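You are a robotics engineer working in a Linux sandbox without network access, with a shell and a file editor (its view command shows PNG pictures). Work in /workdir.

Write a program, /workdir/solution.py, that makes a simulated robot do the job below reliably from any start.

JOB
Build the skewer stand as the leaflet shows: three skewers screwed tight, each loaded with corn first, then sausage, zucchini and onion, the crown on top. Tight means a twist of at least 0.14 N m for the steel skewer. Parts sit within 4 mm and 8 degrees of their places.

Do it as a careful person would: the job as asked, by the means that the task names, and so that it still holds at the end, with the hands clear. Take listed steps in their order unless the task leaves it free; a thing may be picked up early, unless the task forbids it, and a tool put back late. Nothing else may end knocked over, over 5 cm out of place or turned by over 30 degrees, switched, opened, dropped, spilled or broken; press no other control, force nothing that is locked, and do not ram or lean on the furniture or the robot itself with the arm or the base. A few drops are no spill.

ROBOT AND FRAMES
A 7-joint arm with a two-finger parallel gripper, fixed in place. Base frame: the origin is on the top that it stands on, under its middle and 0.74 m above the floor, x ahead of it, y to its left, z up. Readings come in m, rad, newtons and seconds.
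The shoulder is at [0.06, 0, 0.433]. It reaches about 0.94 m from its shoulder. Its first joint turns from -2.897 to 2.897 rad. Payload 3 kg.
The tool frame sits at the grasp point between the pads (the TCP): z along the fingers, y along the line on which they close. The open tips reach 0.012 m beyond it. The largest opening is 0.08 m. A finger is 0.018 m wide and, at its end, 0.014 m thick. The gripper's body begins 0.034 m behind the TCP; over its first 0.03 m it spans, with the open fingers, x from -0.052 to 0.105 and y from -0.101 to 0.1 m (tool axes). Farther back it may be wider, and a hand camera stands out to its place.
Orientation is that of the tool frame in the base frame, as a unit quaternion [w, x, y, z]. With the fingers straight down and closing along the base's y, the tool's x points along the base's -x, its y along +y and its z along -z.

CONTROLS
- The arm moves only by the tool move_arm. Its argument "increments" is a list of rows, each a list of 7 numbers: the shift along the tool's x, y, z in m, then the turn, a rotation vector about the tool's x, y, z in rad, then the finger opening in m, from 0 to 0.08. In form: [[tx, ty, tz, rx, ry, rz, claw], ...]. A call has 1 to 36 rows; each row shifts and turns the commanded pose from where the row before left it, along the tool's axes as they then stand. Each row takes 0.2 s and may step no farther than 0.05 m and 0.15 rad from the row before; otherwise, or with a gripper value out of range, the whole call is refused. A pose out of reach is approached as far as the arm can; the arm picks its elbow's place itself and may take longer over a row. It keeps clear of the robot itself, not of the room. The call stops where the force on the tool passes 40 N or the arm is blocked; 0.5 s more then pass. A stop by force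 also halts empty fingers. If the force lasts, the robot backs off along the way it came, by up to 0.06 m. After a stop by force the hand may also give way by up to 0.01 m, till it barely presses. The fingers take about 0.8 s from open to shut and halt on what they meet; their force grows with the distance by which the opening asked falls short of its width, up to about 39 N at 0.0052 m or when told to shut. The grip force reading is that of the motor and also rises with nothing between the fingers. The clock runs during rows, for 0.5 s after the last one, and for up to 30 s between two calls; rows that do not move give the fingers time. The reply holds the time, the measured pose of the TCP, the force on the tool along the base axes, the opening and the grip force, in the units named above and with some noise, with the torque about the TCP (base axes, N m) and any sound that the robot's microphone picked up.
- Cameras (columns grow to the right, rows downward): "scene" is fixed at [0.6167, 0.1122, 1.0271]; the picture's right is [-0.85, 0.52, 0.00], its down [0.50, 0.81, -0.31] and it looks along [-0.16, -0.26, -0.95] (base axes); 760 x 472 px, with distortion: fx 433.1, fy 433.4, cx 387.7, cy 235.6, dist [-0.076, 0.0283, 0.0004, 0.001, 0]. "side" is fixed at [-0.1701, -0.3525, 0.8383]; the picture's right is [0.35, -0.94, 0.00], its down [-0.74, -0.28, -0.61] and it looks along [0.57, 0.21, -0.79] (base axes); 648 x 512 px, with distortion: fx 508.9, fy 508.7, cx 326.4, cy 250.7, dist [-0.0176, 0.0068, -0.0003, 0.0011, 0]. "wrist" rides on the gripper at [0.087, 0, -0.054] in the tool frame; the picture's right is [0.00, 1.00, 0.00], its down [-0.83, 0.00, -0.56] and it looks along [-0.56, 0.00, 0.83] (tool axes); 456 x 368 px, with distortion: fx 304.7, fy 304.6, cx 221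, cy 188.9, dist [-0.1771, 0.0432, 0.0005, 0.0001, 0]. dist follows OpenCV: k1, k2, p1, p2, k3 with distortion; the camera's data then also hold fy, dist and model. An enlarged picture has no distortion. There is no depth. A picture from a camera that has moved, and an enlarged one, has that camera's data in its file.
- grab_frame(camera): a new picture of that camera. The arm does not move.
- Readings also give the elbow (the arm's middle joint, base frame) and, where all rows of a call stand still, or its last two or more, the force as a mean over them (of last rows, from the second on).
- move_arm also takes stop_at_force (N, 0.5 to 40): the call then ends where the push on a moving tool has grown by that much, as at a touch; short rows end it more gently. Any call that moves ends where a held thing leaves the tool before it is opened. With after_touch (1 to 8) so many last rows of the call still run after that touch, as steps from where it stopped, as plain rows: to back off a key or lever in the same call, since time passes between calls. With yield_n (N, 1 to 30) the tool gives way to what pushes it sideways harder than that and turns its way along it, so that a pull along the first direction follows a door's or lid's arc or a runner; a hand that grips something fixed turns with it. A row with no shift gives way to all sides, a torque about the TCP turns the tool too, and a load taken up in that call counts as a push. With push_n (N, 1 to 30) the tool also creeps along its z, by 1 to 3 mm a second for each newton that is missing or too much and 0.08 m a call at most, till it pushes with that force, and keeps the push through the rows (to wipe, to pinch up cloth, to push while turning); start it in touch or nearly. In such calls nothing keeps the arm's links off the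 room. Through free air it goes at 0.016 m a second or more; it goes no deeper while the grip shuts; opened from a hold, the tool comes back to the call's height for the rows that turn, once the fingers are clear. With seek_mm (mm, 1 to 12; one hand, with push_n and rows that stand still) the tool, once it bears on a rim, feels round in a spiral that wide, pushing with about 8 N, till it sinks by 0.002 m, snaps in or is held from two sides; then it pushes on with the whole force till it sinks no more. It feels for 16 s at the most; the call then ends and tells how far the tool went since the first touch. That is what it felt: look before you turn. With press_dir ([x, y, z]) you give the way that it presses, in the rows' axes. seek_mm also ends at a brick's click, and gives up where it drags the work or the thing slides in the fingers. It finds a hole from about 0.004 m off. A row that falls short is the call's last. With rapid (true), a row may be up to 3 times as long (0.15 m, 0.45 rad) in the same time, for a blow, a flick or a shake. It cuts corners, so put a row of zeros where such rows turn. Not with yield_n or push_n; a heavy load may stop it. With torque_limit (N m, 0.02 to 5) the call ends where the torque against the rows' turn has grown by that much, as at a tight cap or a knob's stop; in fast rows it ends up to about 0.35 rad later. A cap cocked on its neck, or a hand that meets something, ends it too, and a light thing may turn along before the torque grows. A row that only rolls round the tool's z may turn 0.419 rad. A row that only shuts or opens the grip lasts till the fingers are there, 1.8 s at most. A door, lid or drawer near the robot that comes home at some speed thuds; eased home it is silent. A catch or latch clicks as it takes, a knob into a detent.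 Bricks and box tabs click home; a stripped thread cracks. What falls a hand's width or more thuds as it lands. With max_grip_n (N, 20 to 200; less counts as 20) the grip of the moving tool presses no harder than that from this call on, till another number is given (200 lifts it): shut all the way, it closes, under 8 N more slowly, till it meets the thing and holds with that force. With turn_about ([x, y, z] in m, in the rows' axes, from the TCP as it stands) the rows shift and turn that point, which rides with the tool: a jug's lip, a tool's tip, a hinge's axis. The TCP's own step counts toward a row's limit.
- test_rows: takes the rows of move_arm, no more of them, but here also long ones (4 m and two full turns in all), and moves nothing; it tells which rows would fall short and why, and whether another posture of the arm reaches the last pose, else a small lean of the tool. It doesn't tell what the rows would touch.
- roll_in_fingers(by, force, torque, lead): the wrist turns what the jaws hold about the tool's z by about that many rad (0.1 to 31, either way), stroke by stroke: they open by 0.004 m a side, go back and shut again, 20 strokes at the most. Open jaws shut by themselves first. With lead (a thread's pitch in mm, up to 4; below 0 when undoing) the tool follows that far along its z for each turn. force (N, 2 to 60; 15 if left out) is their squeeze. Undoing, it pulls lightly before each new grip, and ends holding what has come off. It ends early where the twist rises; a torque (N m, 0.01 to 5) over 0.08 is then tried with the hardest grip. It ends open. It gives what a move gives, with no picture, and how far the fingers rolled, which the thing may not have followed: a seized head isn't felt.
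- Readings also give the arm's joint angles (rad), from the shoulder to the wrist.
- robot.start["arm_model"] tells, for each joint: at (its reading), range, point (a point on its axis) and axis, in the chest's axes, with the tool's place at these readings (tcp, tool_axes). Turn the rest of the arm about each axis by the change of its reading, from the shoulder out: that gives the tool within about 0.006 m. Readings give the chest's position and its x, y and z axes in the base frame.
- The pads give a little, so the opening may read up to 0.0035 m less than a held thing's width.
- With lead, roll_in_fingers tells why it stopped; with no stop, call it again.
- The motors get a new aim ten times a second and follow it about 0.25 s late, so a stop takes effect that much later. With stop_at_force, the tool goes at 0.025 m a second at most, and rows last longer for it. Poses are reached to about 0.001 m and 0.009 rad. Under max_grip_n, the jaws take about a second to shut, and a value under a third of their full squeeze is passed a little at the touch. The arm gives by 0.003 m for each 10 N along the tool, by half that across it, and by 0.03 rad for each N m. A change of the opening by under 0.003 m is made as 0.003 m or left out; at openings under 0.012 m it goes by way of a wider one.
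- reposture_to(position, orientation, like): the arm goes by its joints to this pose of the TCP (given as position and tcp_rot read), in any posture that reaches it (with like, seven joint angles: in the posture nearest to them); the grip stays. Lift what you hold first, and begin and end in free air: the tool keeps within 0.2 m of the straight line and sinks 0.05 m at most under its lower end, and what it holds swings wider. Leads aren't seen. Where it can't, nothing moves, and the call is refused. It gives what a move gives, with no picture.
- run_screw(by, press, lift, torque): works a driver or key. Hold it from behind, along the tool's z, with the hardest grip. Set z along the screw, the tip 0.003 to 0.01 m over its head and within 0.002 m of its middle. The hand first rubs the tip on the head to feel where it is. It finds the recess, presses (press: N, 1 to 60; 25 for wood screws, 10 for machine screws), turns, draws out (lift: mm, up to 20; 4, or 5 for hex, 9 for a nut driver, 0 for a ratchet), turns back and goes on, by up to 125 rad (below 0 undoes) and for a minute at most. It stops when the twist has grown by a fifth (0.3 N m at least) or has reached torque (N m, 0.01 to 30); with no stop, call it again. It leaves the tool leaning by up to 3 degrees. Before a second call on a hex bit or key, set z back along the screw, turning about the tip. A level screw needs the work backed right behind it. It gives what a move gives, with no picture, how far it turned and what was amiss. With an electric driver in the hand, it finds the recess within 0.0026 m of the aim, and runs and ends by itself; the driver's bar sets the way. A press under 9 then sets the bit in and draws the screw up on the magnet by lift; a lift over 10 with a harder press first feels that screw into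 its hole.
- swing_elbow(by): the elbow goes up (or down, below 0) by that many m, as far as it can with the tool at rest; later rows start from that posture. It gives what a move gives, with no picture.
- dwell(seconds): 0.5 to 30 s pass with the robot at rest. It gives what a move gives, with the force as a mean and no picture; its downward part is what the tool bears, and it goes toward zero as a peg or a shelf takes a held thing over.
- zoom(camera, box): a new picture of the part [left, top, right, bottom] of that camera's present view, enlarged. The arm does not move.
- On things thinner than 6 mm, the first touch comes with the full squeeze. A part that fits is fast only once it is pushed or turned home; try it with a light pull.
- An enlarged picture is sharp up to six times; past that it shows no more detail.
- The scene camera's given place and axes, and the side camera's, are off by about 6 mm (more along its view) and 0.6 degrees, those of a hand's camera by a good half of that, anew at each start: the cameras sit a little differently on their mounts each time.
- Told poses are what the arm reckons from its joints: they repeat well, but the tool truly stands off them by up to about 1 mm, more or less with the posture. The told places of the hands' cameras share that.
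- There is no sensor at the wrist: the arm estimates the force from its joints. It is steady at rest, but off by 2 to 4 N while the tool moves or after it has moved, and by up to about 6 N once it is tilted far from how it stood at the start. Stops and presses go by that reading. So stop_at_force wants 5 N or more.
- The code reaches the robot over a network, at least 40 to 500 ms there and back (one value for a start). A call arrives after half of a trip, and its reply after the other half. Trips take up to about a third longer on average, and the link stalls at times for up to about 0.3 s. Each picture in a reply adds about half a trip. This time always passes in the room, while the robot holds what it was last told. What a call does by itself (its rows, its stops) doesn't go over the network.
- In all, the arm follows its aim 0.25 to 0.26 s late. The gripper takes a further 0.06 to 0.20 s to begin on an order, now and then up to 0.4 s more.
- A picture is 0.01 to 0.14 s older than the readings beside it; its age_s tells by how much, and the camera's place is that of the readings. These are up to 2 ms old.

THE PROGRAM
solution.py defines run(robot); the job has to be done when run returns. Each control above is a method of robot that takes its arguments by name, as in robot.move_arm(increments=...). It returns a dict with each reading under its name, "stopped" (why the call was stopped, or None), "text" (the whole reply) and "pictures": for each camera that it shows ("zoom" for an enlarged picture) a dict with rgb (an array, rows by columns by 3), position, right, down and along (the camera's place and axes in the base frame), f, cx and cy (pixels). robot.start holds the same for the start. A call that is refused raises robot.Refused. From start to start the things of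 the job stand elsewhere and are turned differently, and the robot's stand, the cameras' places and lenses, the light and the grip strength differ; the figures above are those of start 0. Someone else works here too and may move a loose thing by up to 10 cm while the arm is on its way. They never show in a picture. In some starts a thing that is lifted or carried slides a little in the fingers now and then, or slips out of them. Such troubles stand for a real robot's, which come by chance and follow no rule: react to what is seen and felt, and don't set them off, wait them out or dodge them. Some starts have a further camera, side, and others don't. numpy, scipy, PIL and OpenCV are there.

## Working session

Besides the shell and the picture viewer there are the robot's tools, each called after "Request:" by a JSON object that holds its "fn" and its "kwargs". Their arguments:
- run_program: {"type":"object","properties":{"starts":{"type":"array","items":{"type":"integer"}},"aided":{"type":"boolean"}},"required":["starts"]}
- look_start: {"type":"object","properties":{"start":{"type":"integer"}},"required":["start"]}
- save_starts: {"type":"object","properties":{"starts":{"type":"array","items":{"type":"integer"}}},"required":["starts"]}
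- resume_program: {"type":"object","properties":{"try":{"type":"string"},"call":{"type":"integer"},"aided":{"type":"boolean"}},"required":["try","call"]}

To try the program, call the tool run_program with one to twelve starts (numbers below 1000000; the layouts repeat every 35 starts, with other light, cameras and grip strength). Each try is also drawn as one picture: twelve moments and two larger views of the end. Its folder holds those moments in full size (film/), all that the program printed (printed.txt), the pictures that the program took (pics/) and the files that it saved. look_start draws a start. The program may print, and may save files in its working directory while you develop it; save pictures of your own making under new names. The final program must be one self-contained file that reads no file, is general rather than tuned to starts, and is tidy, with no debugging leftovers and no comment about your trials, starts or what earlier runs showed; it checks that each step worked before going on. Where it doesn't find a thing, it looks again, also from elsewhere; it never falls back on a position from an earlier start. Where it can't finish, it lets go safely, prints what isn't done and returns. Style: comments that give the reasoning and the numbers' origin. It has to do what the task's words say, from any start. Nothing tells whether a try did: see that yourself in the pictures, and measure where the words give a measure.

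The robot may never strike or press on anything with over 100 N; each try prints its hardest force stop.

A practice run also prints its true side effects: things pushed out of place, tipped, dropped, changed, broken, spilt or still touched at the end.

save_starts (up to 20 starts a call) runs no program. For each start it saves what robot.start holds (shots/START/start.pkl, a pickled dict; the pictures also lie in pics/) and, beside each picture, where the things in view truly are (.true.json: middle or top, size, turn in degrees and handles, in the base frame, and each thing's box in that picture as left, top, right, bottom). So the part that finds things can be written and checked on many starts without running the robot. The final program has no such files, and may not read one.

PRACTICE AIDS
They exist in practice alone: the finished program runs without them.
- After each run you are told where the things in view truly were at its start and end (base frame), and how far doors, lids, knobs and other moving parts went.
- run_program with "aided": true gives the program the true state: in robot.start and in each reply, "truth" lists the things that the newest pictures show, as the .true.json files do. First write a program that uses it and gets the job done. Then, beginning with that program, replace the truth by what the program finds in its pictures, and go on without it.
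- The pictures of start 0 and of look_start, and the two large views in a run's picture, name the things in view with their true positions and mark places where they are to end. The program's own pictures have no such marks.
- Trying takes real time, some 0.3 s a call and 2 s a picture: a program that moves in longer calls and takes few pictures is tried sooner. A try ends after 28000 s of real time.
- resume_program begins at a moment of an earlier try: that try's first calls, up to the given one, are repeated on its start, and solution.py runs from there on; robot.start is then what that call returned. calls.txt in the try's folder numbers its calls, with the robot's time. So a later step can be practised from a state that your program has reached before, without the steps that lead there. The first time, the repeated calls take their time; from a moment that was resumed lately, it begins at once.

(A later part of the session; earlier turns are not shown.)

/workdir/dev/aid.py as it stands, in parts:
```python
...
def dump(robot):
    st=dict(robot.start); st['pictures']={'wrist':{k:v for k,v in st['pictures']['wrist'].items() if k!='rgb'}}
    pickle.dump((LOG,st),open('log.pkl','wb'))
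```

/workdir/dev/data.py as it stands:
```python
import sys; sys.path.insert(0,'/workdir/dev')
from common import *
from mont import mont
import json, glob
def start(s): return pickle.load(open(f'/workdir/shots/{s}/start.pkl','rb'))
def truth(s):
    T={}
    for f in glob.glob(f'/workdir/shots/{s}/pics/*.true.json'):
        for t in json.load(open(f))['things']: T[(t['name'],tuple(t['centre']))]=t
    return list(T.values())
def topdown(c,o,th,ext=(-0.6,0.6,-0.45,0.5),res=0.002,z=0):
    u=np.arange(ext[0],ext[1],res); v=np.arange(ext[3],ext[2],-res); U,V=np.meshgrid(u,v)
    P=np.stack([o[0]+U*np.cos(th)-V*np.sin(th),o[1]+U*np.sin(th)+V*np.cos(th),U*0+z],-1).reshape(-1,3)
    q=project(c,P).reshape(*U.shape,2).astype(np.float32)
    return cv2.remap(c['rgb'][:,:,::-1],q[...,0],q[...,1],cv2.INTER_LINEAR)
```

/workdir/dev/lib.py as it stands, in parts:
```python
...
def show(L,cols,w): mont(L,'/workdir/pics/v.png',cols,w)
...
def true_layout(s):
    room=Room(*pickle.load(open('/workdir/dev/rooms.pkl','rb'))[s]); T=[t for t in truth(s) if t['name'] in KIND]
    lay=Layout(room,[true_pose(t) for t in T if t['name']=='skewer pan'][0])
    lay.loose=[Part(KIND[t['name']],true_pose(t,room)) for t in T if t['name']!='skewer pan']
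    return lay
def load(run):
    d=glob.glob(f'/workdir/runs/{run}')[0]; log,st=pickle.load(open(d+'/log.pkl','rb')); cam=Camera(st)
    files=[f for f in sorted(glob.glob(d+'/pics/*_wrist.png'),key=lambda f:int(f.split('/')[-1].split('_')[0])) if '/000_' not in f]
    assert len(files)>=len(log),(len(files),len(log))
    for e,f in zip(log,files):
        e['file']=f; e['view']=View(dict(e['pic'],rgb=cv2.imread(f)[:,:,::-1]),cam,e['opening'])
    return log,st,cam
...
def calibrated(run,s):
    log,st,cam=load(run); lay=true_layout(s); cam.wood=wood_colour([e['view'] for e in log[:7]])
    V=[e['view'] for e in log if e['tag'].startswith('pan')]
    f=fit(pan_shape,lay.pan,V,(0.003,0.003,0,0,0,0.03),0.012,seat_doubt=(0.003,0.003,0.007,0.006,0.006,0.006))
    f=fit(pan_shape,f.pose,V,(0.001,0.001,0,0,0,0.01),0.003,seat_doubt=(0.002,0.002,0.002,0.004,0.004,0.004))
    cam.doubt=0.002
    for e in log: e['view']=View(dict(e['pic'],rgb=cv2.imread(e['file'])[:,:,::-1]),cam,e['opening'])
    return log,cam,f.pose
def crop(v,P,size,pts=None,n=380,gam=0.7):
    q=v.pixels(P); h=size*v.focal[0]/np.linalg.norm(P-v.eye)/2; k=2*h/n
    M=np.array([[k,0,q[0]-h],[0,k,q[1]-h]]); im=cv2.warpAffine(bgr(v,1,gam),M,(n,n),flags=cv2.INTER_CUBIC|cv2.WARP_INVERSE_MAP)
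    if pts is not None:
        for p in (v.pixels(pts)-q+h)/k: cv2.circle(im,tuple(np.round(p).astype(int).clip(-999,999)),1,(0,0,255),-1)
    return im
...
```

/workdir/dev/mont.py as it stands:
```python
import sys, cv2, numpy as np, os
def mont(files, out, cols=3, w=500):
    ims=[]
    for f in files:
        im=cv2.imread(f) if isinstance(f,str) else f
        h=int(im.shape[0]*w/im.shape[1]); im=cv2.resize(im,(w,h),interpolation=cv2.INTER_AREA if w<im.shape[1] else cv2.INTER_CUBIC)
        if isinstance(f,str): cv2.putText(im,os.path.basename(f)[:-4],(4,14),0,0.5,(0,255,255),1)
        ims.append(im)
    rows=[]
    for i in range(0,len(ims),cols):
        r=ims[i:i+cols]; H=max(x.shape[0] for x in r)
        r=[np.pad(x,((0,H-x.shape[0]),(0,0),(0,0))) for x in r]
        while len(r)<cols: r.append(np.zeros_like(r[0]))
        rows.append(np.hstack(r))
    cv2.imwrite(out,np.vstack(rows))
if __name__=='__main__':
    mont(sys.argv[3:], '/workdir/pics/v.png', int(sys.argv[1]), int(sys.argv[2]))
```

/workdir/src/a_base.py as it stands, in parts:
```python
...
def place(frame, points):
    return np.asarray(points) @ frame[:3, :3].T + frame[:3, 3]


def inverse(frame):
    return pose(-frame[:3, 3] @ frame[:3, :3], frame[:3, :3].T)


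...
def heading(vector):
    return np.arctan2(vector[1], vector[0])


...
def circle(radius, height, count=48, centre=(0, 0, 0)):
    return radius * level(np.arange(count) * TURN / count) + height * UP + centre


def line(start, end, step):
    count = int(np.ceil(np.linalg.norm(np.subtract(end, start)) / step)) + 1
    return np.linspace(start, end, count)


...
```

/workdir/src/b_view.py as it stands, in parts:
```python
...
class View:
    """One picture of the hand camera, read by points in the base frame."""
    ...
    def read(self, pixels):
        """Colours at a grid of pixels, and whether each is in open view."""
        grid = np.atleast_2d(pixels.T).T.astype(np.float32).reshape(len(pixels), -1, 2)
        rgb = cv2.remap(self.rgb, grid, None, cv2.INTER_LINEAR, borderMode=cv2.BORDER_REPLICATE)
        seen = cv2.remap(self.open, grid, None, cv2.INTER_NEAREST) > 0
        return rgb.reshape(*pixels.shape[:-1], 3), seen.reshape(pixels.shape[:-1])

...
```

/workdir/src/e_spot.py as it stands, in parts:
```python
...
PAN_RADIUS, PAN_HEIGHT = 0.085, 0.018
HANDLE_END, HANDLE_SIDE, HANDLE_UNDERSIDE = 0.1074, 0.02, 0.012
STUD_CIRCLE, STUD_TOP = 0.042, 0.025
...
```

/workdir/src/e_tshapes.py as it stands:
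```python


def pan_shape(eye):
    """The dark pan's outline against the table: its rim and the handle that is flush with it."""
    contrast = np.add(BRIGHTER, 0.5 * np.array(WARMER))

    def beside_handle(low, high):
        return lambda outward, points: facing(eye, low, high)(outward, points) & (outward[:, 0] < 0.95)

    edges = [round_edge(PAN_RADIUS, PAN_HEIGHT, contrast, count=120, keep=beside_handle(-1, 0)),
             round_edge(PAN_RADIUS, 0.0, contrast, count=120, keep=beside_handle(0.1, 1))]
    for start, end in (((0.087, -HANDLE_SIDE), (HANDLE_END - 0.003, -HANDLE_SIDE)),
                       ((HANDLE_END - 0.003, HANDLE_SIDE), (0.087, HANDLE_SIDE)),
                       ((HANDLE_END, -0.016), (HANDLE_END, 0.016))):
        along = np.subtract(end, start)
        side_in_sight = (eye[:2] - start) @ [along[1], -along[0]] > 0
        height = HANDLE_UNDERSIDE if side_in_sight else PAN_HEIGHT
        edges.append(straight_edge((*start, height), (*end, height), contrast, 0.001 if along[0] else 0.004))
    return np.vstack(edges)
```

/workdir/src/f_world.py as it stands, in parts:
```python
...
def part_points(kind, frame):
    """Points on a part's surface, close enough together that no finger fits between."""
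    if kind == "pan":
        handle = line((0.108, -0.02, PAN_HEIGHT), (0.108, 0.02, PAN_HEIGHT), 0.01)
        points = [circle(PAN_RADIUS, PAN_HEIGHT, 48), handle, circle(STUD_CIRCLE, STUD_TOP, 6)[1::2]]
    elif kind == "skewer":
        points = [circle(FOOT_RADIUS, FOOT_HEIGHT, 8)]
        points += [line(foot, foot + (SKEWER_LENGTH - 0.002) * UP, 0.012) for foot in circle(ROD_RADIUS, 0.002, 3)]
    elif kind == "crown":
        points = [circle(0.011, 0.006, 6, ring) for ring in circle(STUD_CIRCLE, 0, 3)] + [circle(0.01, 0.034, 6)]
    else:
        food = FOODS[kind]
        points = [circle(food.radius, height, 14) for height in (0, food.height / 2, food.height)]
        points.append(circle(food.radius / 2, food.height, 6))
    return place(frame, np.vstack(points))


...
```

```bash
cd /workdir; cat src/g_arm.py src/h_plan.py
```

```text
# ---------------------------------------------------------------------------- the arm

FINGERS_DOWN = pose(turn=np.diag([-1.0, 1.0, -1.0]))
TOUCH = 6.0  # N; the force reading wanders by up to 4 N in motion


def bearing(point):
    return heading(point - SHOULDER)


def hand_pose(position, twist, pitch=0.0):
    """Fingers down; with a pitch above 0 the hand leans away from its camera."""
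    position = np.asarray(position, float)
    return pose(position, (bearing(position) + twist) * UP) @ FINGERS_DOWN @ pose(turn=(0, pitch, 0))


def polar(tool):
    """A tool pose as bearing, radius, height, twist and lean (two numbers)."""
    position, turn = tool[:3, 3], (tool @ FINGERS_DOWN)[:3, :3]
    _, _, z, w = Rotation.from_matrix(turn).as_quat()
    yaw = 2 * np.arctan2(z, w)
    lean = rotation_vector(pose(turn=-yaw * UP)[:3, :3] @ turn)
    twist = wrap(yaw - bearing(position) - TWIST_MIDDLE) + TWIST_MIDDLE
    return np.array([bearing(position), apart(position, SHOULDER), position[2], twist, *lean[:2]])


def from_polar(numbers):
    angle, radius, height, twist, *lean = numbers
    position = SHOULDER * [1, 1, 0] + radius * level(angle) + height * UP
    return pose(position, (angle + twist) * UP) @ pose(turn=(*lean, 0)) @ FINGERS_DOWN


def arc(start, end):
    """Poses from one to another, round the shoulder and within the last joint's range."""
    a, b = polar(start), polar(end)
    change = b - a
    length = np.linalg.norm([change[0] * max(a[1], b[1]), change[1], change[2]])
    angle = abs(change[0] + change[3]) + np.linalg.norm(change[4:])
    count = int(np.ceil(max(length / 0.035, angle / 0.13, 1e-9)))
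    return [from_polar(a + change * k / count) for k in range(1, count + 1)]


def straight(start, end, step=0.03):
    shift, turn = end[:3, 3] - start[:3, 3], rotation_vector(end @ inverse(start))
    count = int(np.ceil(max(np.linalg.norm(shift) / step, np.linalg.norm(turn) / 0.12, 1e-9)))
    return [pose(start[:3, 3] + shift * k / count, pose(turn=turn * k / count)[:3, :3] @ start[:3, :3])
            for k in range(1, count + 1)]


class Arm:
    """Moves are worked out from the measured pose, so that errors do not add up."""

    def __init__(self, robot):
        self.robot, self.reading = robot, robot.start
        self.opening = min(robot.start["opening"], 0.08)

    @property
    def tool(self):
        w, x, y, z = self.reading["tcp_rot"]
        return pose(self.reading["position"], Rotation.from_quat([x, y, z, w]).as_matrix())

    def rows(self, poses):
        steps = [inverse(a) @ b for a, b in zip([self.tool] + poses, poses)]
        return [[*map(float, step[:3, 3]), *map(float, rotation_vector(step)), float(self.opening)]
                for step in steps]

    def send(self, rows, **options):
        """Run rows; returns whether they ran to their end."""
        for first in range(0, len(rows), 36):
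            self.reading = self.robot.move_arm(increments=rows[first:first + 36], **options)
            if self.reading["stopped"]:
                return False
        return True

    def still(self, count):
        return [[0.0] * 6 + [float(self.opening)]] * count

    def follow(self, poses, rest=0, **options):
        return self.send(self.rows(poses) + self.still(rest), **options)

    def go(self, goal, rest=0, step=0.03, **options):
        return self.follow(straight(self.tool, goal, step), rest, **options)

    def settle(self, goal):
        """Friction leaves the arm about 1 mm off its aim: move on by what is left."""
        for _ in range(4):
            left = inverse(self.tool) @ goal
            if np.linalg.norm(left[:3, 3]) < 0.0004 and np.linalg.norm(rotation_vector(left)) < 0.005:
                break
            self.go(goal, rest=1)

    def grip(self, opening, **options):
        self.opening = opening
        self.send(self.still(2), **options)

    def reaches(self, poses):
        """Ask the robot whether it can follow these poses."""
        picks = np.unique(np.linspace(0, len(poses) - 1, 36).astype(int))
        reply = self.robot.test_rows(increments=self.rows([poses[k] for k in picks]))
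        return "every row is in reach" in reply["text"]

    def swing_to(self, goal):
        """Go by the joints into the posture with the elbow straight above the forearm.

        On long sweeps by rows the elbow drifts aside, towards the post of the robot's stand.
        """
        x, y, z, w = map(float, Rotation.from_matrix(goal[:3, :3]).as_quat())
        angle, _, _, twist, _, _ = map(float, polar(goal))
        self.reading = self.robot.reposture_to(
            position=[float(value) for value in goal[:3, 3]], orientation=[w, x, y, z],
            like=[angle, -0.4, 0.0, 2.3, 0.0, 1.5, -twist])
        self.send(self.still(1))


# ---------------------------------------------------------------------------- planning

SEATED = 0.014  # underside of a skewer that is screwed home
TIPS = SEATED + SKEWER_LENGTH
HOVER = 0.21  # with the TCP this high, the fingers pass 0.028 over the tips
NEAR = 0.045  # the last look is taken this far before a grip
ENOUGH = 0.012  # a gap that covers all errors of the plan
# Height of the TCP over a part's underside, and the width held there. The fingertips stay
# 0.004 over the table; a skewer's tip stays 0.015 short of the hand's body.
GRIPS = {"skewer": (0.136, 2 * ROD_RADIUS), "crown": (0.025, 0.02),
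         **{kind: (0.016, 2 * food.radius) for kind, food in FOODS.items()}}
YAWS = np.array([pose(turn=angle * UP) for angle in np.radians(np.arange(0, 360, 7.5))])
Plan = namedtuple("Plan", "gap path opening")  # the path runs from the goal back up


class Part:
    def __init__(self, kind, frame, score=1.0):
        self.kind, self.pose, self.score = kind, frame, score

    @property
    def spot(self):
        return self.pose[:3, 3]


def backed(tools, directions, distance):
    result = np.array(tools)
    result[..., :3, 3] += directions * distance
    return result


def risen(tools, directions, height):
    return backed(tools, directions, (height - tools[..., 2, 3:]).clip(0) / directions[..., 2:])


def ways_out(tools, height=HOVER):
    """Paths from these poses up to a height: along the fingers, straight up, or outward."""
    along, up = -tools[:, :3, 2], np.broadcast_to(UP, (len(tools), 3))
    outward = unit(UP + unit((tools[:, :3, 3] - SHOULDER) * [1, 1, 0]))
    paths = []
    for first, then in ((along, along), (along, up), (up, up), (along, outward)):
        near = backed(tools, first, NEAR)
        top = risen(near, then, height)
        stops = [tools + (near - tools) * share for share in (0, 0.5, 1)]
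        paths.append(np.stack(stops + [near + (top - near) * share for share in (0.25, 0.5, 0.75, 1)], 1))
    return np.concatenate(paths)


class Layout:
    """What is known to be where, and the ways for the hand between it."""

    def __init__(self, room, pan):
        self.room, self.pan = room, pan
        self.loose = []
        self.stacks = [[], [], []]  # the kinds on each stud, from the bottom up

    def stud(self, index, height=0.0):
        """The stud opposite the handle is the first."""
        return self.pan @ pose(STUD_CIRCLE * level(np.pi + index * TURN / 3) + height * UP)

    def built(self, index):
        """The parts on a stud, and the height at which the next slice comes to rest."""
        parts, height = [], SEATED
        for kind in self.stacks[index]:
            parts.append(Part(kind, self.stud(index, height)))
            height += FOODS[kind].height if kind in FOODS else FOOT_HEIGHT
        return parts, height

    def points(self, without=None):
        """Points on everything but one loose part, or but what is on the stud of that number."""
        parts = [part for part in self.loose if part is not without]
        parts += [part for index in range(3) if index != without for part in self.built(index)[0]]
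        return np.vstack([part_points("pan", self.pan)] + [part_points(part.kind, part.pose) for part in parts])

    def gaps(self, paths, opening, held=None, without=None):
        """The least gap along each path; -1 where the joints or the table forbid it."""
        hand, count = hand_boxes(opening), paths.shape[1]
        free = least_over_corners(self.room.headroom, paths[:, 0], hand) > 0.0015
        free &= Posture(paths.reshape(-1, 4, 4)).possible().reshape(-1, count).all(1)
        gaps = np.full(len(paths), -1.0)
        if free.any():
            boxes = hand + (part_boxes(held.kind, held.pose) if held else [])
            tools = paths[free].reshape(-1, 4, 4)
            gaps[free] = self.room.clearance(tools, boxes, self.points(without)).reshape(-1, count).min(1)
        return gaps

    def ranked(self, paths, opening, cost, like, **options):
        """Plans for these paths with their merits, best first.

        A gap counts up to ENOUGH. Between equals, little turning from the pose like wins,
        and a posture away from the ends of the arm's reach and twist.
        """
        gaps, arm = self.gaps(paths, opening, **options), Posture(paths[:, 0])
        merit = np.minimum(gaps, ENOUGH) + 0.1 * gaps - cost
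        merit -= 0.0003 * np.linalg.norm(paths[:, 0, :3, :3] - like[:3, :3], axis=(1, 2))
        merit -= 0.003 * ramp(abs(wrap(arm.twist - TWIST_MIDDLE)), TWIST_PLAY - 0.5, TWIST_PLAY)
        merit -= 0.006 * (ramp(arm.span, 0.69, arm.STRETCHED) + ramp(arm.span, 0.26, 0.22))
        return [(merit[k], Plan(gaps[k], paths[k], opening)) for k in np.argsort(-merit)[:6] if gaps[k] > -1]

    def plan_take(self, part, like):
        """Ways to grip a part, best first.

        The hand leans only as far as it must: for reach, or to clear a wall or the robot.
        A slice at the very end of the reach is taken a little high and short of its middle.
        """
        height, width = GRIPS[part.kind]
        opening, found = min(width + 0.018, 0.08), []
        for lean in (0, 0.15, 0.3, 0.45, 0.6, 0.75):
            cost = 0.008 * lean
            if found and found[0][0] > ENOUGH + 0.001 - cost:
                break
            spots = [(0, 0)] + ([(0, 0.004), (0.004, 0.004)] if part.kind in FOODS else [])
            for pitch, (short, high) in product({lean, -min(lean, 0.45)}, spots):
                rise = 0 if part.kind == "skewer" else max(high, 0.006 * np.sin(lean))
                grip = pose((short, 0, height + rise)) @ FINGERS_DOWN @ pose(turn=(0, pitch, 0))
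                paths = ways_out(part.pose @ YAWS @ grip)
                found += self.ranked(paths, opening, cost + 0.5 * (short + high), like, without=part)
            found.sort(key=lambda one: -one[0])
        return [plan for _, plan in found]

    def plan_put(self, held, goal, hover, like, yaws=YAWS):
        """Ways to lower a held part straight down to a goal from the height hover, best first."""
        tools = goal @ yaws @ inverse(held.pose)
        paths = np.stack([backed(tools, UP, rise) for rise in np.linspace(0, hover - goal[2, 3], 4)], 1)
        return [plan for _, plan in self.ranked(paths, GRIPS[held.kind][1] + 0.012, 0, like)]

    def route(self, start, goal, opening, held=None):
        """Poses from one place over the table to another: the lowest arc with room to spare."""
        a, b = polar(start), polar(goal)
        hang = max(0.012, GRIPS[held.kind][0]) if held else 0.012
        ends = self.gaps(np.array([[start], [goal]]), opening, held)
        best_gap, best = -np.inf, None
        for height, (inner, outer), upright in product(
                (TIPS + hang + 0.025, 0.29, 0.35, 0.43), ((0, 1), (0.36, 0.6), (0.38, 0.42)), (1, 0)):
            vias = [from_polar([angle, np.clip(radius, inner, outer), max(z, height), twist, *np.multiply(lean, upright)])
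                    for angle, radius, z, twist, *lean in (a, b)]
            path = arc(start, vias[0]) + arc(*vias) + arc(vias[1], goal)
            gap = self.gaps(np.array(path)[:, None], opening, held).min()
            if gap > best_gap + 0.001:
                best_gap, best = gap, path
            if gap >= min(0.025, *(ends[ends > -1] - 0.001)):
                break
        return Plan(best_gap, best, opening)
```

```bash
cd /workdir; cat dev/lib.py dev/aid.py dev/mk.py dev/e13.py
```

```text
import sys, glob, pickle, json
sys.path.insert(0,'/workdir/dev')
exec(''.join(open(f).read() for f in sorted(glob.glob('/workdir/src/[a-y]_*.py'))))
from mont import mont
from data import truth
np.set_printoptions(precision=4,suppress=True,linewidth=200)
def surveys(only=None):
    out={}
    for f in sorted(glob.glob('/workdir/runs/01[34]_start*/log.pkl')):
        s=int(f.split('start')[1].split('/')[0])
        if only and s not in only: continue
        log,st=pickle.load(open(f,'rb')); cam=Camera(st)
        out[s]=[View(c,cam,0.08) for l,c,t in log]
    return out
def bgr(v,s=1,gam=0.8):
    return cv2.resize((255*(v.rgb[:,:,::-1]/255.)**gam).astype(np.uint8),None,fx=s,fy=s,interpolation=cv2.INTER_CUBIC)
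def dots(im,q,s=1,col=(0,0,255),r=0):
    for p in q: cv2.circle(im,tuple(np.round((p+0.5)*s-0.5).astype(int)),r,col,-1)
def show(L,cols,w): mont(L,'/workdir/pics/v.png',cols,w)
KIND={'corn wheel':'corn','sausage slice':'sausage','zucchini slice':'zucchini','onion slice':'onion','steel skewer':'skewer','skewer crown':'crown','skewer pan':'pan'}
def true_pose(t,room=None):
    k=KIND[t['name']]; c=np.array(t['centre']); yaw=np.radians(t['yaw'])
    if k=='pan': return pose(c*[1,1,0],(yaw-np.pi/2)*UP)@pose((-0.0117,0,0))
    if k=='crown': return pose(c-0.017*UP,(yaw+np.pi/2)*UP)@pose((-0.0105,0,0))
    P=pose(c)
    if t['tilt']>3 and room is not None and k in FOODS:
        l=place(inverse(room.frames[1]),c); d=np.r_[l[:2]-BOARD[0,:2],BOARD[1,:2]-l[:2]]; i=d.argmin()
        out=room.corner[:3,:3]@[[-1,0,0],[0,-1,0],[1,0,0],[0,1,0]][i]
        P=pose(c,np.cross(UP,out)*np.radians(t['tilt']))
    return P@pose(-(FOODS[k].height if k in FOODS else SKEWER_LENGTH)/2*UP)
def true_layout(s):
    room=Room(*pickle.load(open('/workdir/dev/rooms.pkl','rb'))[s]); T=[t for t in truth(s) if t['name'] in KIND]
    lay=Layout(room,[true_pose(t) for t in T if t['name']=='skewer pan'][0])
    lay.loose=[Part(KIND[t['name']],true_pose(t,room)) for t in T if t['name']!='skewer pan']
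    return lay
def load(run):
    d=glob.glob(f'/workdir/runs/{run}')[0]; log,st=pickle.load(open(d+'/log.pkl','rb')); cam=Camera(st)
    files=[f for f in sorted(glob.glob(d+'/pics/*_wrist.png'),key=lambda f:int(f.split('/')[-1].split('_')[0])) if '/000_' not in f]
    assert len(files)>=len(log),(len(files),len(log))
    for e,f in zip(log,files):
        e['file']=f; e['view']=View(dict(e['pic'],rgb=cv2.imread(f)[:,:,::-1]),cam,e['opening'])
    return log,st,cam
def offsets(shape,frame,v,reach=0.002):
    """rows: body xyz, along xyz, outward offset (m), clear, for the points in view"""
    E=shape(place(inverse(frame),v.eye)); tagged=[]
    p=Probe(v,shape,frame,reach); o,c=p.peaks()
    return np.c_[E[p.use,:6],o,c]
def calibrated(run,s):
    log,st,cam=load(run); lay=true_layout(s); cam.wood=wood_colour([e['view'] for e in log[:7]])
    V=[e['view'] for e in log if e['tag'].startswith('pan')]
    f=fit(pan_shape,lay.pan,V,(0.003,0.003,0,0,0,0.03),0.012,seat_doubt=(0.003,0.003,0.007,0.006,0.006,0.006))
    f=fit(pan_shape,f.pose,V,(0.001,0.001,0,0,0,0.01),0.003,seat_doubt=(0.002,0.002,0.002,0.004,0.004,0.004))
    cam.doubt=0.002
    for e in log: e['view']=View(dict(e['pic'],rgb=cv2.imread(e['file'])[:,:,::-1]),cam,e['opening'])
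    return log,cam,f.pose
def crop(v,P,size,pts=None,n=380,gam=0.7):
    q=v.pixels(P); h=size*v.focal[0]/np.linalg.norm(P-v.eye)/2; k=2*h/n
    M=np.array([[k,0,q[0]-h],[0,k,q[1]-h]]); im=cv2.warpAffine(bgr(v,1,gam),M,(n,n),flags=cv2.INTER_CUBIC|cv2.WARP_INVERSE_MAP)
    if pts is not None:
        for p in (v.pixels(pts)-q+h)/k: cv2.circle(im,tuple(np.round(p).astype(int).clip(-999,999)),1,(0,0,255),-1)
    return im
def drawn(v,shape,frame,size,z=0.012,**k): return crop(v,place(frame,(0,0,z)),size,place(frame,shape(place(inverse(frame),v.eye))[:,:3]),**k)
import pickle
np.set_printoptions(precision=4,suppress=True,linewidth=200)
ROOMS={0: ([0.311, -0.226], [[0.7721, -0.586, 1.5708], [0.7805, -0.5865, 1.572], [0.7701, -0.588, 1.5675]]), 1: ([0.214, -0.373], [[0.6801, -0.6935, 1.5704], [0.6724, -0.6929, 1.5724], [0.6723, -0.6849, 1.5698]]), 2: ([0.428, 0.039], [[1.005, 0.1047, 2.3609], [1.0052, 0.1032, 2.356], [0.9984, 0.1014, 2.3596]]), 3: ([0.28, -0.325], [[0.7305, -0.6938, 1.5685], [0.7299, -0.6938, 1.567], [0.7274, -0.6912, 1.5684]]), 4: ([0.339, -0.173], [[0.7841, -0.5368, 1.5694], [0.7778, -0.5379, 1.5685], [0.781, -0.5346, 1.5684]]), 5: ([0.329, 0.101], [[1.0037, 0.1575, 2.3477], [1.0072, 0.1615, 2.3446], [0.9965, 0.1586, 2.3488]]), 6: ([0.224, -0.356], [[0.6795, -0.6928, 1.575], [0.6707, -0.6917, 1.5774], [0.6729, -0.6894, 1.5749]]), 7: ([0.313, -0.323], [[0.7724, -0.6908, 1.5747], [0.7637, -0.6926, 1.5773], [0.7642, -0.6904, 1.575]]), 8: ([0.301, 0.331], [[0.6951, 0.7815, 3.1361], [0.694, 0.78, 3.1375], [0.6929, 0.7755, 3.1362]]), 9: ([0.322, -0.324], [[0.771, -0.6819, 1.5756], [0.7603, -0.6829, 1.5831], [0.7599, -0.6775, 1.5755]]), 10: ([0.344, -0.289], [[0.774, -0.6367, 1.5708], [0.7686, -0.6366, 1.5663], [0.773, -0.637, 1.5694]]), 11: ([0.378, -0.309], [[0.8363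, -0.6485, 1.5726], [0.8231, -0.6489, 1.572], [0.8269, -0.6442, 1.5731]]), 12: ([0.33, -0.325], [[0.7784, -0.6861, 1.564], [0.7676, -0.688, 1.5636], [0.7716, -0.6847, 1.5637]]), 13: ([0.28, -0.325], [[0.7384, -0.667, 1.5703], [0.7293, -0.671, 1.5707], [0.7323, -0.6679, 1.5711]]), 14: ([0.317, 0.389], [[0.6464, 0.8217, 3.1416], [0.6477, 0.8211, -3.1389], [0.6366, 0.822, -3.1406]]), 15: ([0.357, -0.102], [[0.9389, -0.0399, 2.3535], [0.9349, -0.0501, 2.3561], [0.9285, -0.0417, 2.3545]]), 16: ([0.356, 0.32], [[0.695, 0.7768, 3.1335], [0.6954, 0.7795, 3.1353], [0.6921, 0.772, 3.1344]]), 17: ([0.482, -0.011], [[1.029, 0.0584, 2.3527], [1.0274, 0.0555, 2.3519], [1.0256, 0.0577, 2.3539]]), 18: ([0.281, -0.317], [[0.7312, -0.6807, 1.5596], [0.7204, -0.6799, 1.5611], [0.7233, -0.6766, 1.5614]]), 19: ([0.488, 0.038], [[1.0383, 0.1385, 2.3611], [1.0413, 0.1404, 2.3578], [1.0343, 0.1376, 2.3606]]), 20: ([0.258, -0.313], [[0.7359, -0.6532, 1.5777], [0.7322, -0.6528, 1.579], [0.73, -0.6436, 1.5763]]), 21: ([0.316, -0.334], [[0.7985, -0.6809, 1.5631], [0.7856, -0.6817, 1.5623], [0.7898, -0.6798, 1.5631]]), 22: ([0.448, -0.001], [[1.0243, 0.0445, 2.3501], [1.0161, 0.0396, 2.3534], [1.0151, 0.0431, 2.3511]]), 23: ([0.269, -0.343], [[0.7329, -0.6465, 1.5708], [0.7303, -0.6467, 1.5659], [0.7317, -0.6472, 1.5676]]), 24: ([0.28, -0.225], [[0.7205, -0.5888, 1.5678], [0.7296, -0.5884, 1.5678], [0.7201, -0.5873, 1.5664]]), 25: ([0.289, 0.305], [[0.6905, 0.7818, 3.133], [0.6921, 0.7714, 3.1311], [0.6896, 0.7756, 3.1325]]), 26: ([0.38, -0.275], [[0.8442, -0.6266, 1.5772], [0.8367, -0.6264, 1.5767], [0.8374, -0.6294, 1.5786]]), 27: ([0.489, -0.039], [[1.0347, 0.0676, 2.3476], [1.0062, 0.0367, 2.3506], [1.0236, 0.066, 2.3477]]), 28: ([0.23, -0.325], [[0.6976, -0.6964, 1.5639], [0.6854, -0.697, 1.5623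], [0.6925, -0.6948, 1.5655]]), 29: ([0.278, -0.317], [[0.7298, -0.6911, 1.5812], [0.7211, -0.69, 1.5837], [0.723, -0.6863, 1.5825]]), 30: ([0.312, -0.378], [[0.7796, -0.707, 1.5725], [0.7715, -0.7065, 1.5713], [0.7728, -0.6942, 1.5696]]), 31: ([0.33, -0.325], [[0.7928, -0.6939, 1.5708], [0.7706, -0.6964, 1.5699], [0.7926, -0.6942, 1.5699]]), 32: ([0.275, -0.322], [[0.7297, -0.6728, 1.5702], [0.7239, -0.6773, 1.5712], [0.7213, -0.6719, 1.5713]]), 33: ([0.41, 0.09], [[1.0065, 0.1728, 2.3531], [1.0014, 0.1667, 2.3518], [1.0011, 0.1692, 2.3533]]), 34: ([0.332, 0.119], [[0.9701, 0.1394, 2.3623], [0.9703, 0.137, 2.3554], [0.9652, 0.1372, 2.3617]])}
KIND={'corn wheel':'corn','sausage slice':'sausage','zucchini slice':'zucchini','onion slice':'onion','steel skewer':'skewer','skewer crown':'crown','skewer pan':'pan'}
def true_pose(t,room=None):
    k=KIND[t['name']]; c=np.array(t['centre']); yaw=np.radians(t['yaw'])
    if k=='pan': return pose(c*[1,1,0],(yaw-np.pi/2)*UP)@pose((-0.0117,0,0))
    if k=='crown': return pose(c-0.017*UP,(yaw+np.pi/2)*UP)@pose((-0.0105,0,0))
    P=pose(c)
    if t['tilt']>3 and room is not None and k in FOODS:
        l=place(inverse(room.frames[1]),c); d=np.r_[l[:2]-BOARD[0,:2],BOARD[1,:2]-l[:2]]; i=d.argmin()
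        out=room.corner[:3,:3]@[[-1,0,0],[0,-1,0],[1,0,0],[0,1,0]][i]
        P=pose(c,np.cross(UP,out)*np.radians(t['tilt']))
    return P@pose(-(FOODS[k].height if k in FOODS else SKEWER_LENGTH)/2*UP)

def aid_layout(T):
    T=[t for t in T if t['name'] in KIND]; pan=[true_pose(t) for t in T if t['name']=='skewer pan'][0]
    s=min(ROOMS,key=lambda s:apart(ROOMS[s][0],pan[:3,3])); room=Room(*[pose((x,y,0),a*UP) for x,y,a in ROOMS[s][1]])
    lay=Layout(room,pan); lay.loose=[Part(KIND[t['name']],true_pose(t,room)) for t in T if t['name']!='skewer pan']
    return lay
def tell(a,tag=''):
    l=a.reading; print(tag,'p',l['position'],'F',np.round(l['wrist_force'],1),'q',np.round(l['joint angles'],2),'o',l['opening'],l['stopped'] or '')
LOG=[]
def snap(robot,a,cam,tag,**extra):
    g=robot.grab_frame(camera='wrist'); p=g['pictures']['wrist']
    LOG.append(dict(tag=tag,pic={k:v for k,v in p.items() if k!='rgb'},truth=g.get('truth'),opening=a.reading['opening'],tool=a.tool,**extra))
    return View(p,cam,a.reading['opening'])
def dump(robot):
    st=dict(robot.start); st['pictures']={'wrist':{k:v for k,v in st['pictures']['wrist'].items() if k!='rgb'}}
    pickle.dump((LOG,st),open('log.pkl','wb'))
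# builds solution.py = src + dev helpers + the given experiment
import sys,glob,pickle,numpy as np
src=''.join(open(f).read() for f in sorted(glob.glob('/workdir/src/[a-y]_*.py')))
if len(sys.argv)>1:
    src+='\n'+open('/workdir/dev/aid.py').read()
    if sys.argv[1]!='-': src+='\n'+open(sys.argv[1]).read()
open('/workdir/solution.py','w').write(src)
def run(robot):
    a=Arm(robot); cam=Camera(robot.start); lay=aid_layout(robot.start['truth'])
    try:
        b=bearing(a.tool[:3,3]); a.follow(arc(a.tool,from_polar([b,0.36,0.42,polar(a.tool)[3],0,0])))
        V=[]
        for z in np.radians([-90,-60,-30,0,30,60,90])[::-1 if b>0 else 1]:
            a.swing_to(hand_pose(SHOULDER*[1,1,0]+0.35*level(z)+0.48*UP,0,0.33)); V.append(snap(robot,a,cam,'survey'))
        cam.wood=wood_colour(V); lay.room=room=find_room(V)
        def to(goal):
            r=lay.route(a.tool,goal,a.opening)
            if r.gap<0.004: print('route',r.gap); return False
            a.follow(r.path,rest=2); return True
        c=lay.pan[:3,3]; c=c+max(0,0.32-apart(c,SHOULDER))*level(bearing(c))
        for tw in (-1.0,0.6,2.2,3.1):
            g=hand_pose(c+HOVER*UP,tw)
            if not to(g): continue
            snap(robot,a,cam,'pan')
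            path=np.array([straight(g,shifted(g,(0,0,-0.11)))])
            if lay.gaps(path,0.08)[0]>0.012:
                a.follow(list(path[0]),rest=2); snap(robot,a,cam,'pan low'); a.go(g)
        for kind in ('skewer','crown',*FOODS):
            ps=[p for p in lay.loose if p.kind==kind]; part=max(ps,key=lambda p:(tilt(p.pose)>0.1,-apart(p.spot,SHOULDER)))
            pl=[p for p in lay.plan_take(part,a.tool) if p.gap>0.008]
            if not pl: print('no plan',kind); continue
            pl=pl[0]; a.grip(0.08)
            if not to(pl.path[-1]): continue
            snap(robot,a,cam,'hover',kind=kind,frame=part.pose); a.opening=pl.opening
            a.follow(list(pl.path[-2:1:-1]),rest=2); snap(robot,a,cam,'near',kind=kind,frame=part.pose)
            if tilt(part.pose)<0.1 and kind!='crown':
                if a.go(pl.path[0],stop_at_force=TOUCH):
                    a.settle(pl.path[0]); a.grip(0.0,max_grip_n=20); a.go(shifted(pl.path[0],(0,0,0.03)),rest=2); snap(robot,a,cam,'held',kind=kind,frame=part.pose)
                    a.go(shifted(pl.path[0],(0,0,0.0005))); a.grip(pl.opening)
                else: tell(a,'bump '+kind)
            a.go(pl.path[2]); a.follow(list(pl.path[3:]))
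        a.grip(0.08)
        for p,look,pitch in (((0.20,0.13,0.16),2.0,0.2),((0.15,0.10,0.2),1.57,0.1)):
            q=place(room.corner,p); g=pose(q,(heading(room.corner[:3,0])+look)*UP)@FINGERS_DOWN@pose(turn=(0,-pitch,0))
            if to(g): snap(robot,a,cam,'leaflet')
    finally: dump(robot)
```

View /workdir/start0/pics/000_scene.png

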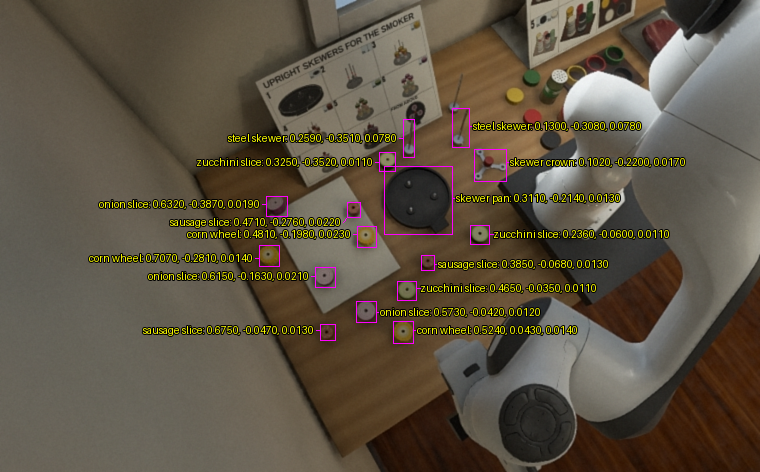

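```bash
cd /workdir; cat dev/t18.py; cat dev/t17.py; cat dev/mont.py; ls runs/016_start1 runs/016_start1/pics | head -80
```

```text
from lib import *
def sides(eye,centre,r,z0,z1,contrast,step=0.001):
    d=(eye-centre)*[1,1,0]; a=heading(d); b=np.arccos(r/np.linalg.norm(d)) if np.linalg.norm(d)>r else None
    if b is None: return np.zeros((0,9))
    return np.vstack([straight_edge(centre+r*level(a+b)+z0*UP,centre+r*level(a+b)+z1*UP,contrast,step),straight_edge(centre+r*level(a-b)+z1*UP,centre+r*level(a-b)+z0*UP,contrast,step)])
def studs(eye): return np.vstack([sides(eye,STUD_CIRCLE*level(np.pi+k*TURN/3),0.0032,0.016,0.022,DARKER,0.0005) for k in range(3)])
A=[]
for s in (26,5,19,24,1):
    log,cam,pan=calibrated(f'016_start{s}',s); lay=true_layout(s)
    V=[e['view'] for e in log if e['tag']=='pan low']
    f=fit(studs,pan,V,(0.001,0.001,0,0,0,0.02),0.002); d=inverse(pan)@f.pose
    r=np.vstack([offsets(studs,f.pose,v) for v in V])
    print(s,round(f.support,2),(d[:2,3]*1e3).round(2),round(np.degrees(heading(d[:3,0])),2),'vs truth',round(np.degrees(heading((inverse(lay.pan)@f.pose)[:3,0])),2),'r off',round(np.median(r[r[:,7]>0.5,6])*1e3,2))
    g=pan@pose(turn=heading(d[:3,0])*UP)
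    def hs(eye): return np.vstack([straight_edge((0.088,-0.02,0.018),(0.104,-0.02,0.018),(1,0.5,0),0.001),straight_edge((0.104,0.02,0.018),(0.088,0.02,0.018),(1,0.5,0),0.001)])
    for e in log:
        if e['tag'].startswith('pan'):
            r=offsets(hs,g,e['view'],0.007); eye=place(inverse(g),e['view'].eye)
            for sd in (-1,1):
                k=(r[:,1]*sd>0)&(r[:,7]>0.5)
                if k.sum()>8: A.append(((eye[1]-sd*0.02)*sd/(eye[2]-0.018),sd,np.median(r[k,6])*1e3,e['tag']=='pan'))
A=np.array(sorted(A)); print([tuple(np.round(a,2).tolist()) for a in A[:,:3]])
from lib import *
L=[]
for s in (26,1,24):
    log,cam,pan=calibrated(f'016_start{s}',s)
    V=[e['view'] for e in log if e['tag']=='pan low']; v=V[1]
    for k in range(3):
        g=pan@pose(STUD_CIRCLE*level(np.pi+k*TURN/3))
        L.append(crop(v,place(g,(0,0,0.016)),0.045,place(g,np.vstack([circle(0.003,0.025,12),circle(0.0125,0.014,24)])),gam=0.5))
    L.append(crop(v,place(pan,(0.095,0,0.016)),0.07,place(pan,pan_shape(place(inverse(pan),v.eye))[::2,:3]),gam=0.5))
show(L,4,380)
import sys, cv2, numpy as np, os
def mont(files, out, cols=3, w=500):
    ims=[]
    for f in files:
        im=cv2.imread(f) if isinstance(f,str) else f
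        h=int(im.shape[0]*w/im.shape[1]); im=cv2.resize(im,(w,h),interpolation=cv2.INTER_AREA if w<im.shape[1] else cv2.INTER_CUBIC)
        if isinstance(f,str): cv2.putText(im,os.path.basename(f)[:-4],(4,14),0,0.5,(0,255,255),1)
        ims.append(im)
    rows=[]
    for i in range(0,len(ims),cols):
        r=ims[i:i+cols]; H=max(x.shape[0] for x in r)
        r=[np.pad(x,((0,H-x.shape[0]),(0,0),(0,0))) for x in r]
        while len(r)<cols: r.append(np.zeros_like(r[0]))
        rows.append(np.hstack(r))
    cv2.imwrite(out,np.vstack(rows))
if __name__=='__main__':
    mont(sys.argv[3:], '/workdir/pics/v.png', int(sys.argv[1]), int(sys.argv[2]))
runs/016_start1:
calls.txt
film
film.png
log.pkl
pics
printed.txt
solution.py

runs/016_start1/pics:
000_scene.json
000_scene.png
000_side.json
000_side.png
000_wrist.json
000_wrist.png
005_wrist.json
005_wrist.png
008_wrist.json
008_wrist.png
012_wrist.json
012_wrist.png
015_wrist.json
015_wrist.png
019_wrist.json
019_wrist.png
022_wrist.json
022_wrist.png
026_wrist.json
026_wrist.png
030_wrist.json
030_wrist.png
032_wrist.json
032_wrist.png
036_wrist.json
036_wrist.png
038_wrist.json
038_wrist.png
042_wrist.json
042_wrist.png
044_wrist.json
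044_wrist.png
048_wrist.json
048_wrist.png
050_wrist.json
050_wrist.png
056_wrist.json
056_wrist.png
058_wrist.json
058_wrist.png
068_wrist.json
068_wrist.png
076_wrist.json
076_wrist.png
079_wrist.json
079_wrist.png
085_wrist.json
085_wrist.png
```

```bash
cd /workdir; export OMP_NUM_THREADS=1
python3 - <<'E'
import re
p='src/e_spot.py'; s=open(p).read()
s=s.replace("HANDLE_END, HANDLE_SIDE, HANDLE_UNDERSIDE = 0.1074, 0.02, 0.012","HANDLE_END, HANDLE_SIDE = 0.1074, 0.022\nHANDLE_UNDERSIDE, HANDLE_TOP = 0.0135, 0.0165")
open(p,'w').write(s)
p='src/e_tshapes.py'; s=open(p).read()
s=s.replace("HANDLE_UNDERSIDE if side_in_sight else PAN_HEIGHT","HANDLE_UNDERSIDE if side_in_sight else HANDLE_TOP")
open(p,'w').write(s)
p='src/f_world.py'; s=open(p).read()
s=s.replace("line((0.108, -0.02, PAN_HEIGHT), (0.108, 0.02, PAN_HEIGHT), 0.01)","line((HANDLE_END, -HANDLE_SIDE, PAN_HEIGHT), (HANDLE_END, HANDLE_SIDE, PAN_HEIGHT), 0.01)")
open(p,'w').write(s)
E
cat > dev/t19.py <<'E'
from lib import *
import pickle
C={}
L=[]
for s in (26,5,19,24,1):
    log,cam,pan=calibrated(f'016_start{s}',s); lay=true_layout(s)
    d=inverse(lay.pan)@pan; print(s,(d[:3,3]*1e3).round(2),round(np.degrees(heading(d[:3,0])),2))
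    C[s]=(cam.error,cam.wood,pan)
    for e in log:
        if e.get('kind')=='crown':
            L.append(crop(e['view'],place(e['frame'],(0,0,0.01)),0.13,place(e['frame'],np.vstack([circle(0.0105,0.004,12,c) for c in circle(0.042,0,3)])),n=460))
pickle.dump(C,open('dev/cal.pkl','wb'))
show(L,4,460)
E
cd dev; python3 t19.py
```

```text
26 [ 0.13 -0.25  0.  ] -0.19
5 [1.1  0.32 0.  ] 0.12
19 [ 0.37 -0.35  0.  ] -0.13
24 [-0.31  0.07  0.  ] -0.24
1 [-0.03  0.31  0.  ] 0.18Traceback (most recent call last):
  File "/workdir/dev/t19.py", line 12, in <module>
    pickle.dump(C,open('dev/cal.pkl','wb'))
                  ~~~~^^^^^^^^^^^^^^^^^^^^
FileNotFoundError: [Errno 2] No such file or directory: 'dev/cal.pkl'
```

View /workdir/pics/v.png

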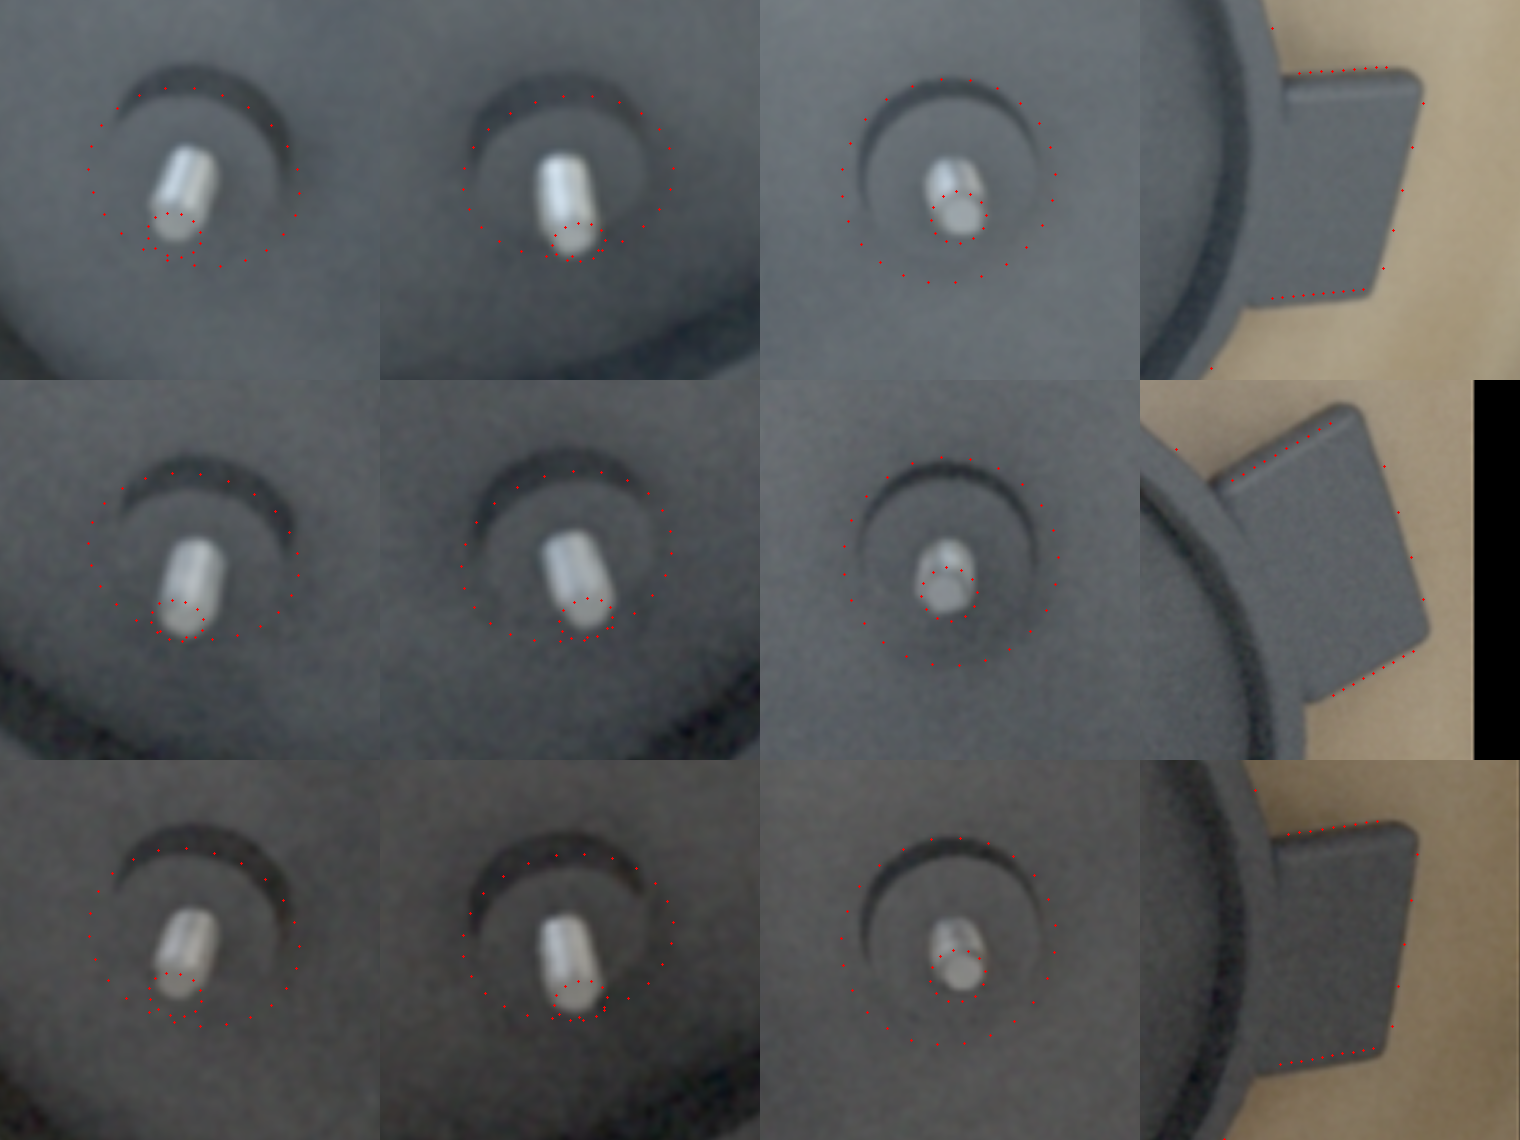

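```bash
cd /workdir/dev; export OMP_NUM_THREADS=1; sed -i "s#'dev/cal.pkl'#'/workdir/dev/cal.pkl'#" t19.py; python3 t19.py >/dev/null
cat >> lib.py <<'E'
def quick(s):
    """the calibrated views of run 016, from the stored calibration"""
    log,st,cam=load(f'016_start{s}'); cam.error,cam.wood,pan=pickle.load(open('/workdir/dev/cal.pkl','rb'))[s]; cam.doubt=0.002
    for e in log: e['view']=View(dict(e['pic'],rgb=cv2.imread(e['file'])[:,:,::-1]),cam,e['opening'])
    return log,cam,pan
E
```

```text
(no output)
```

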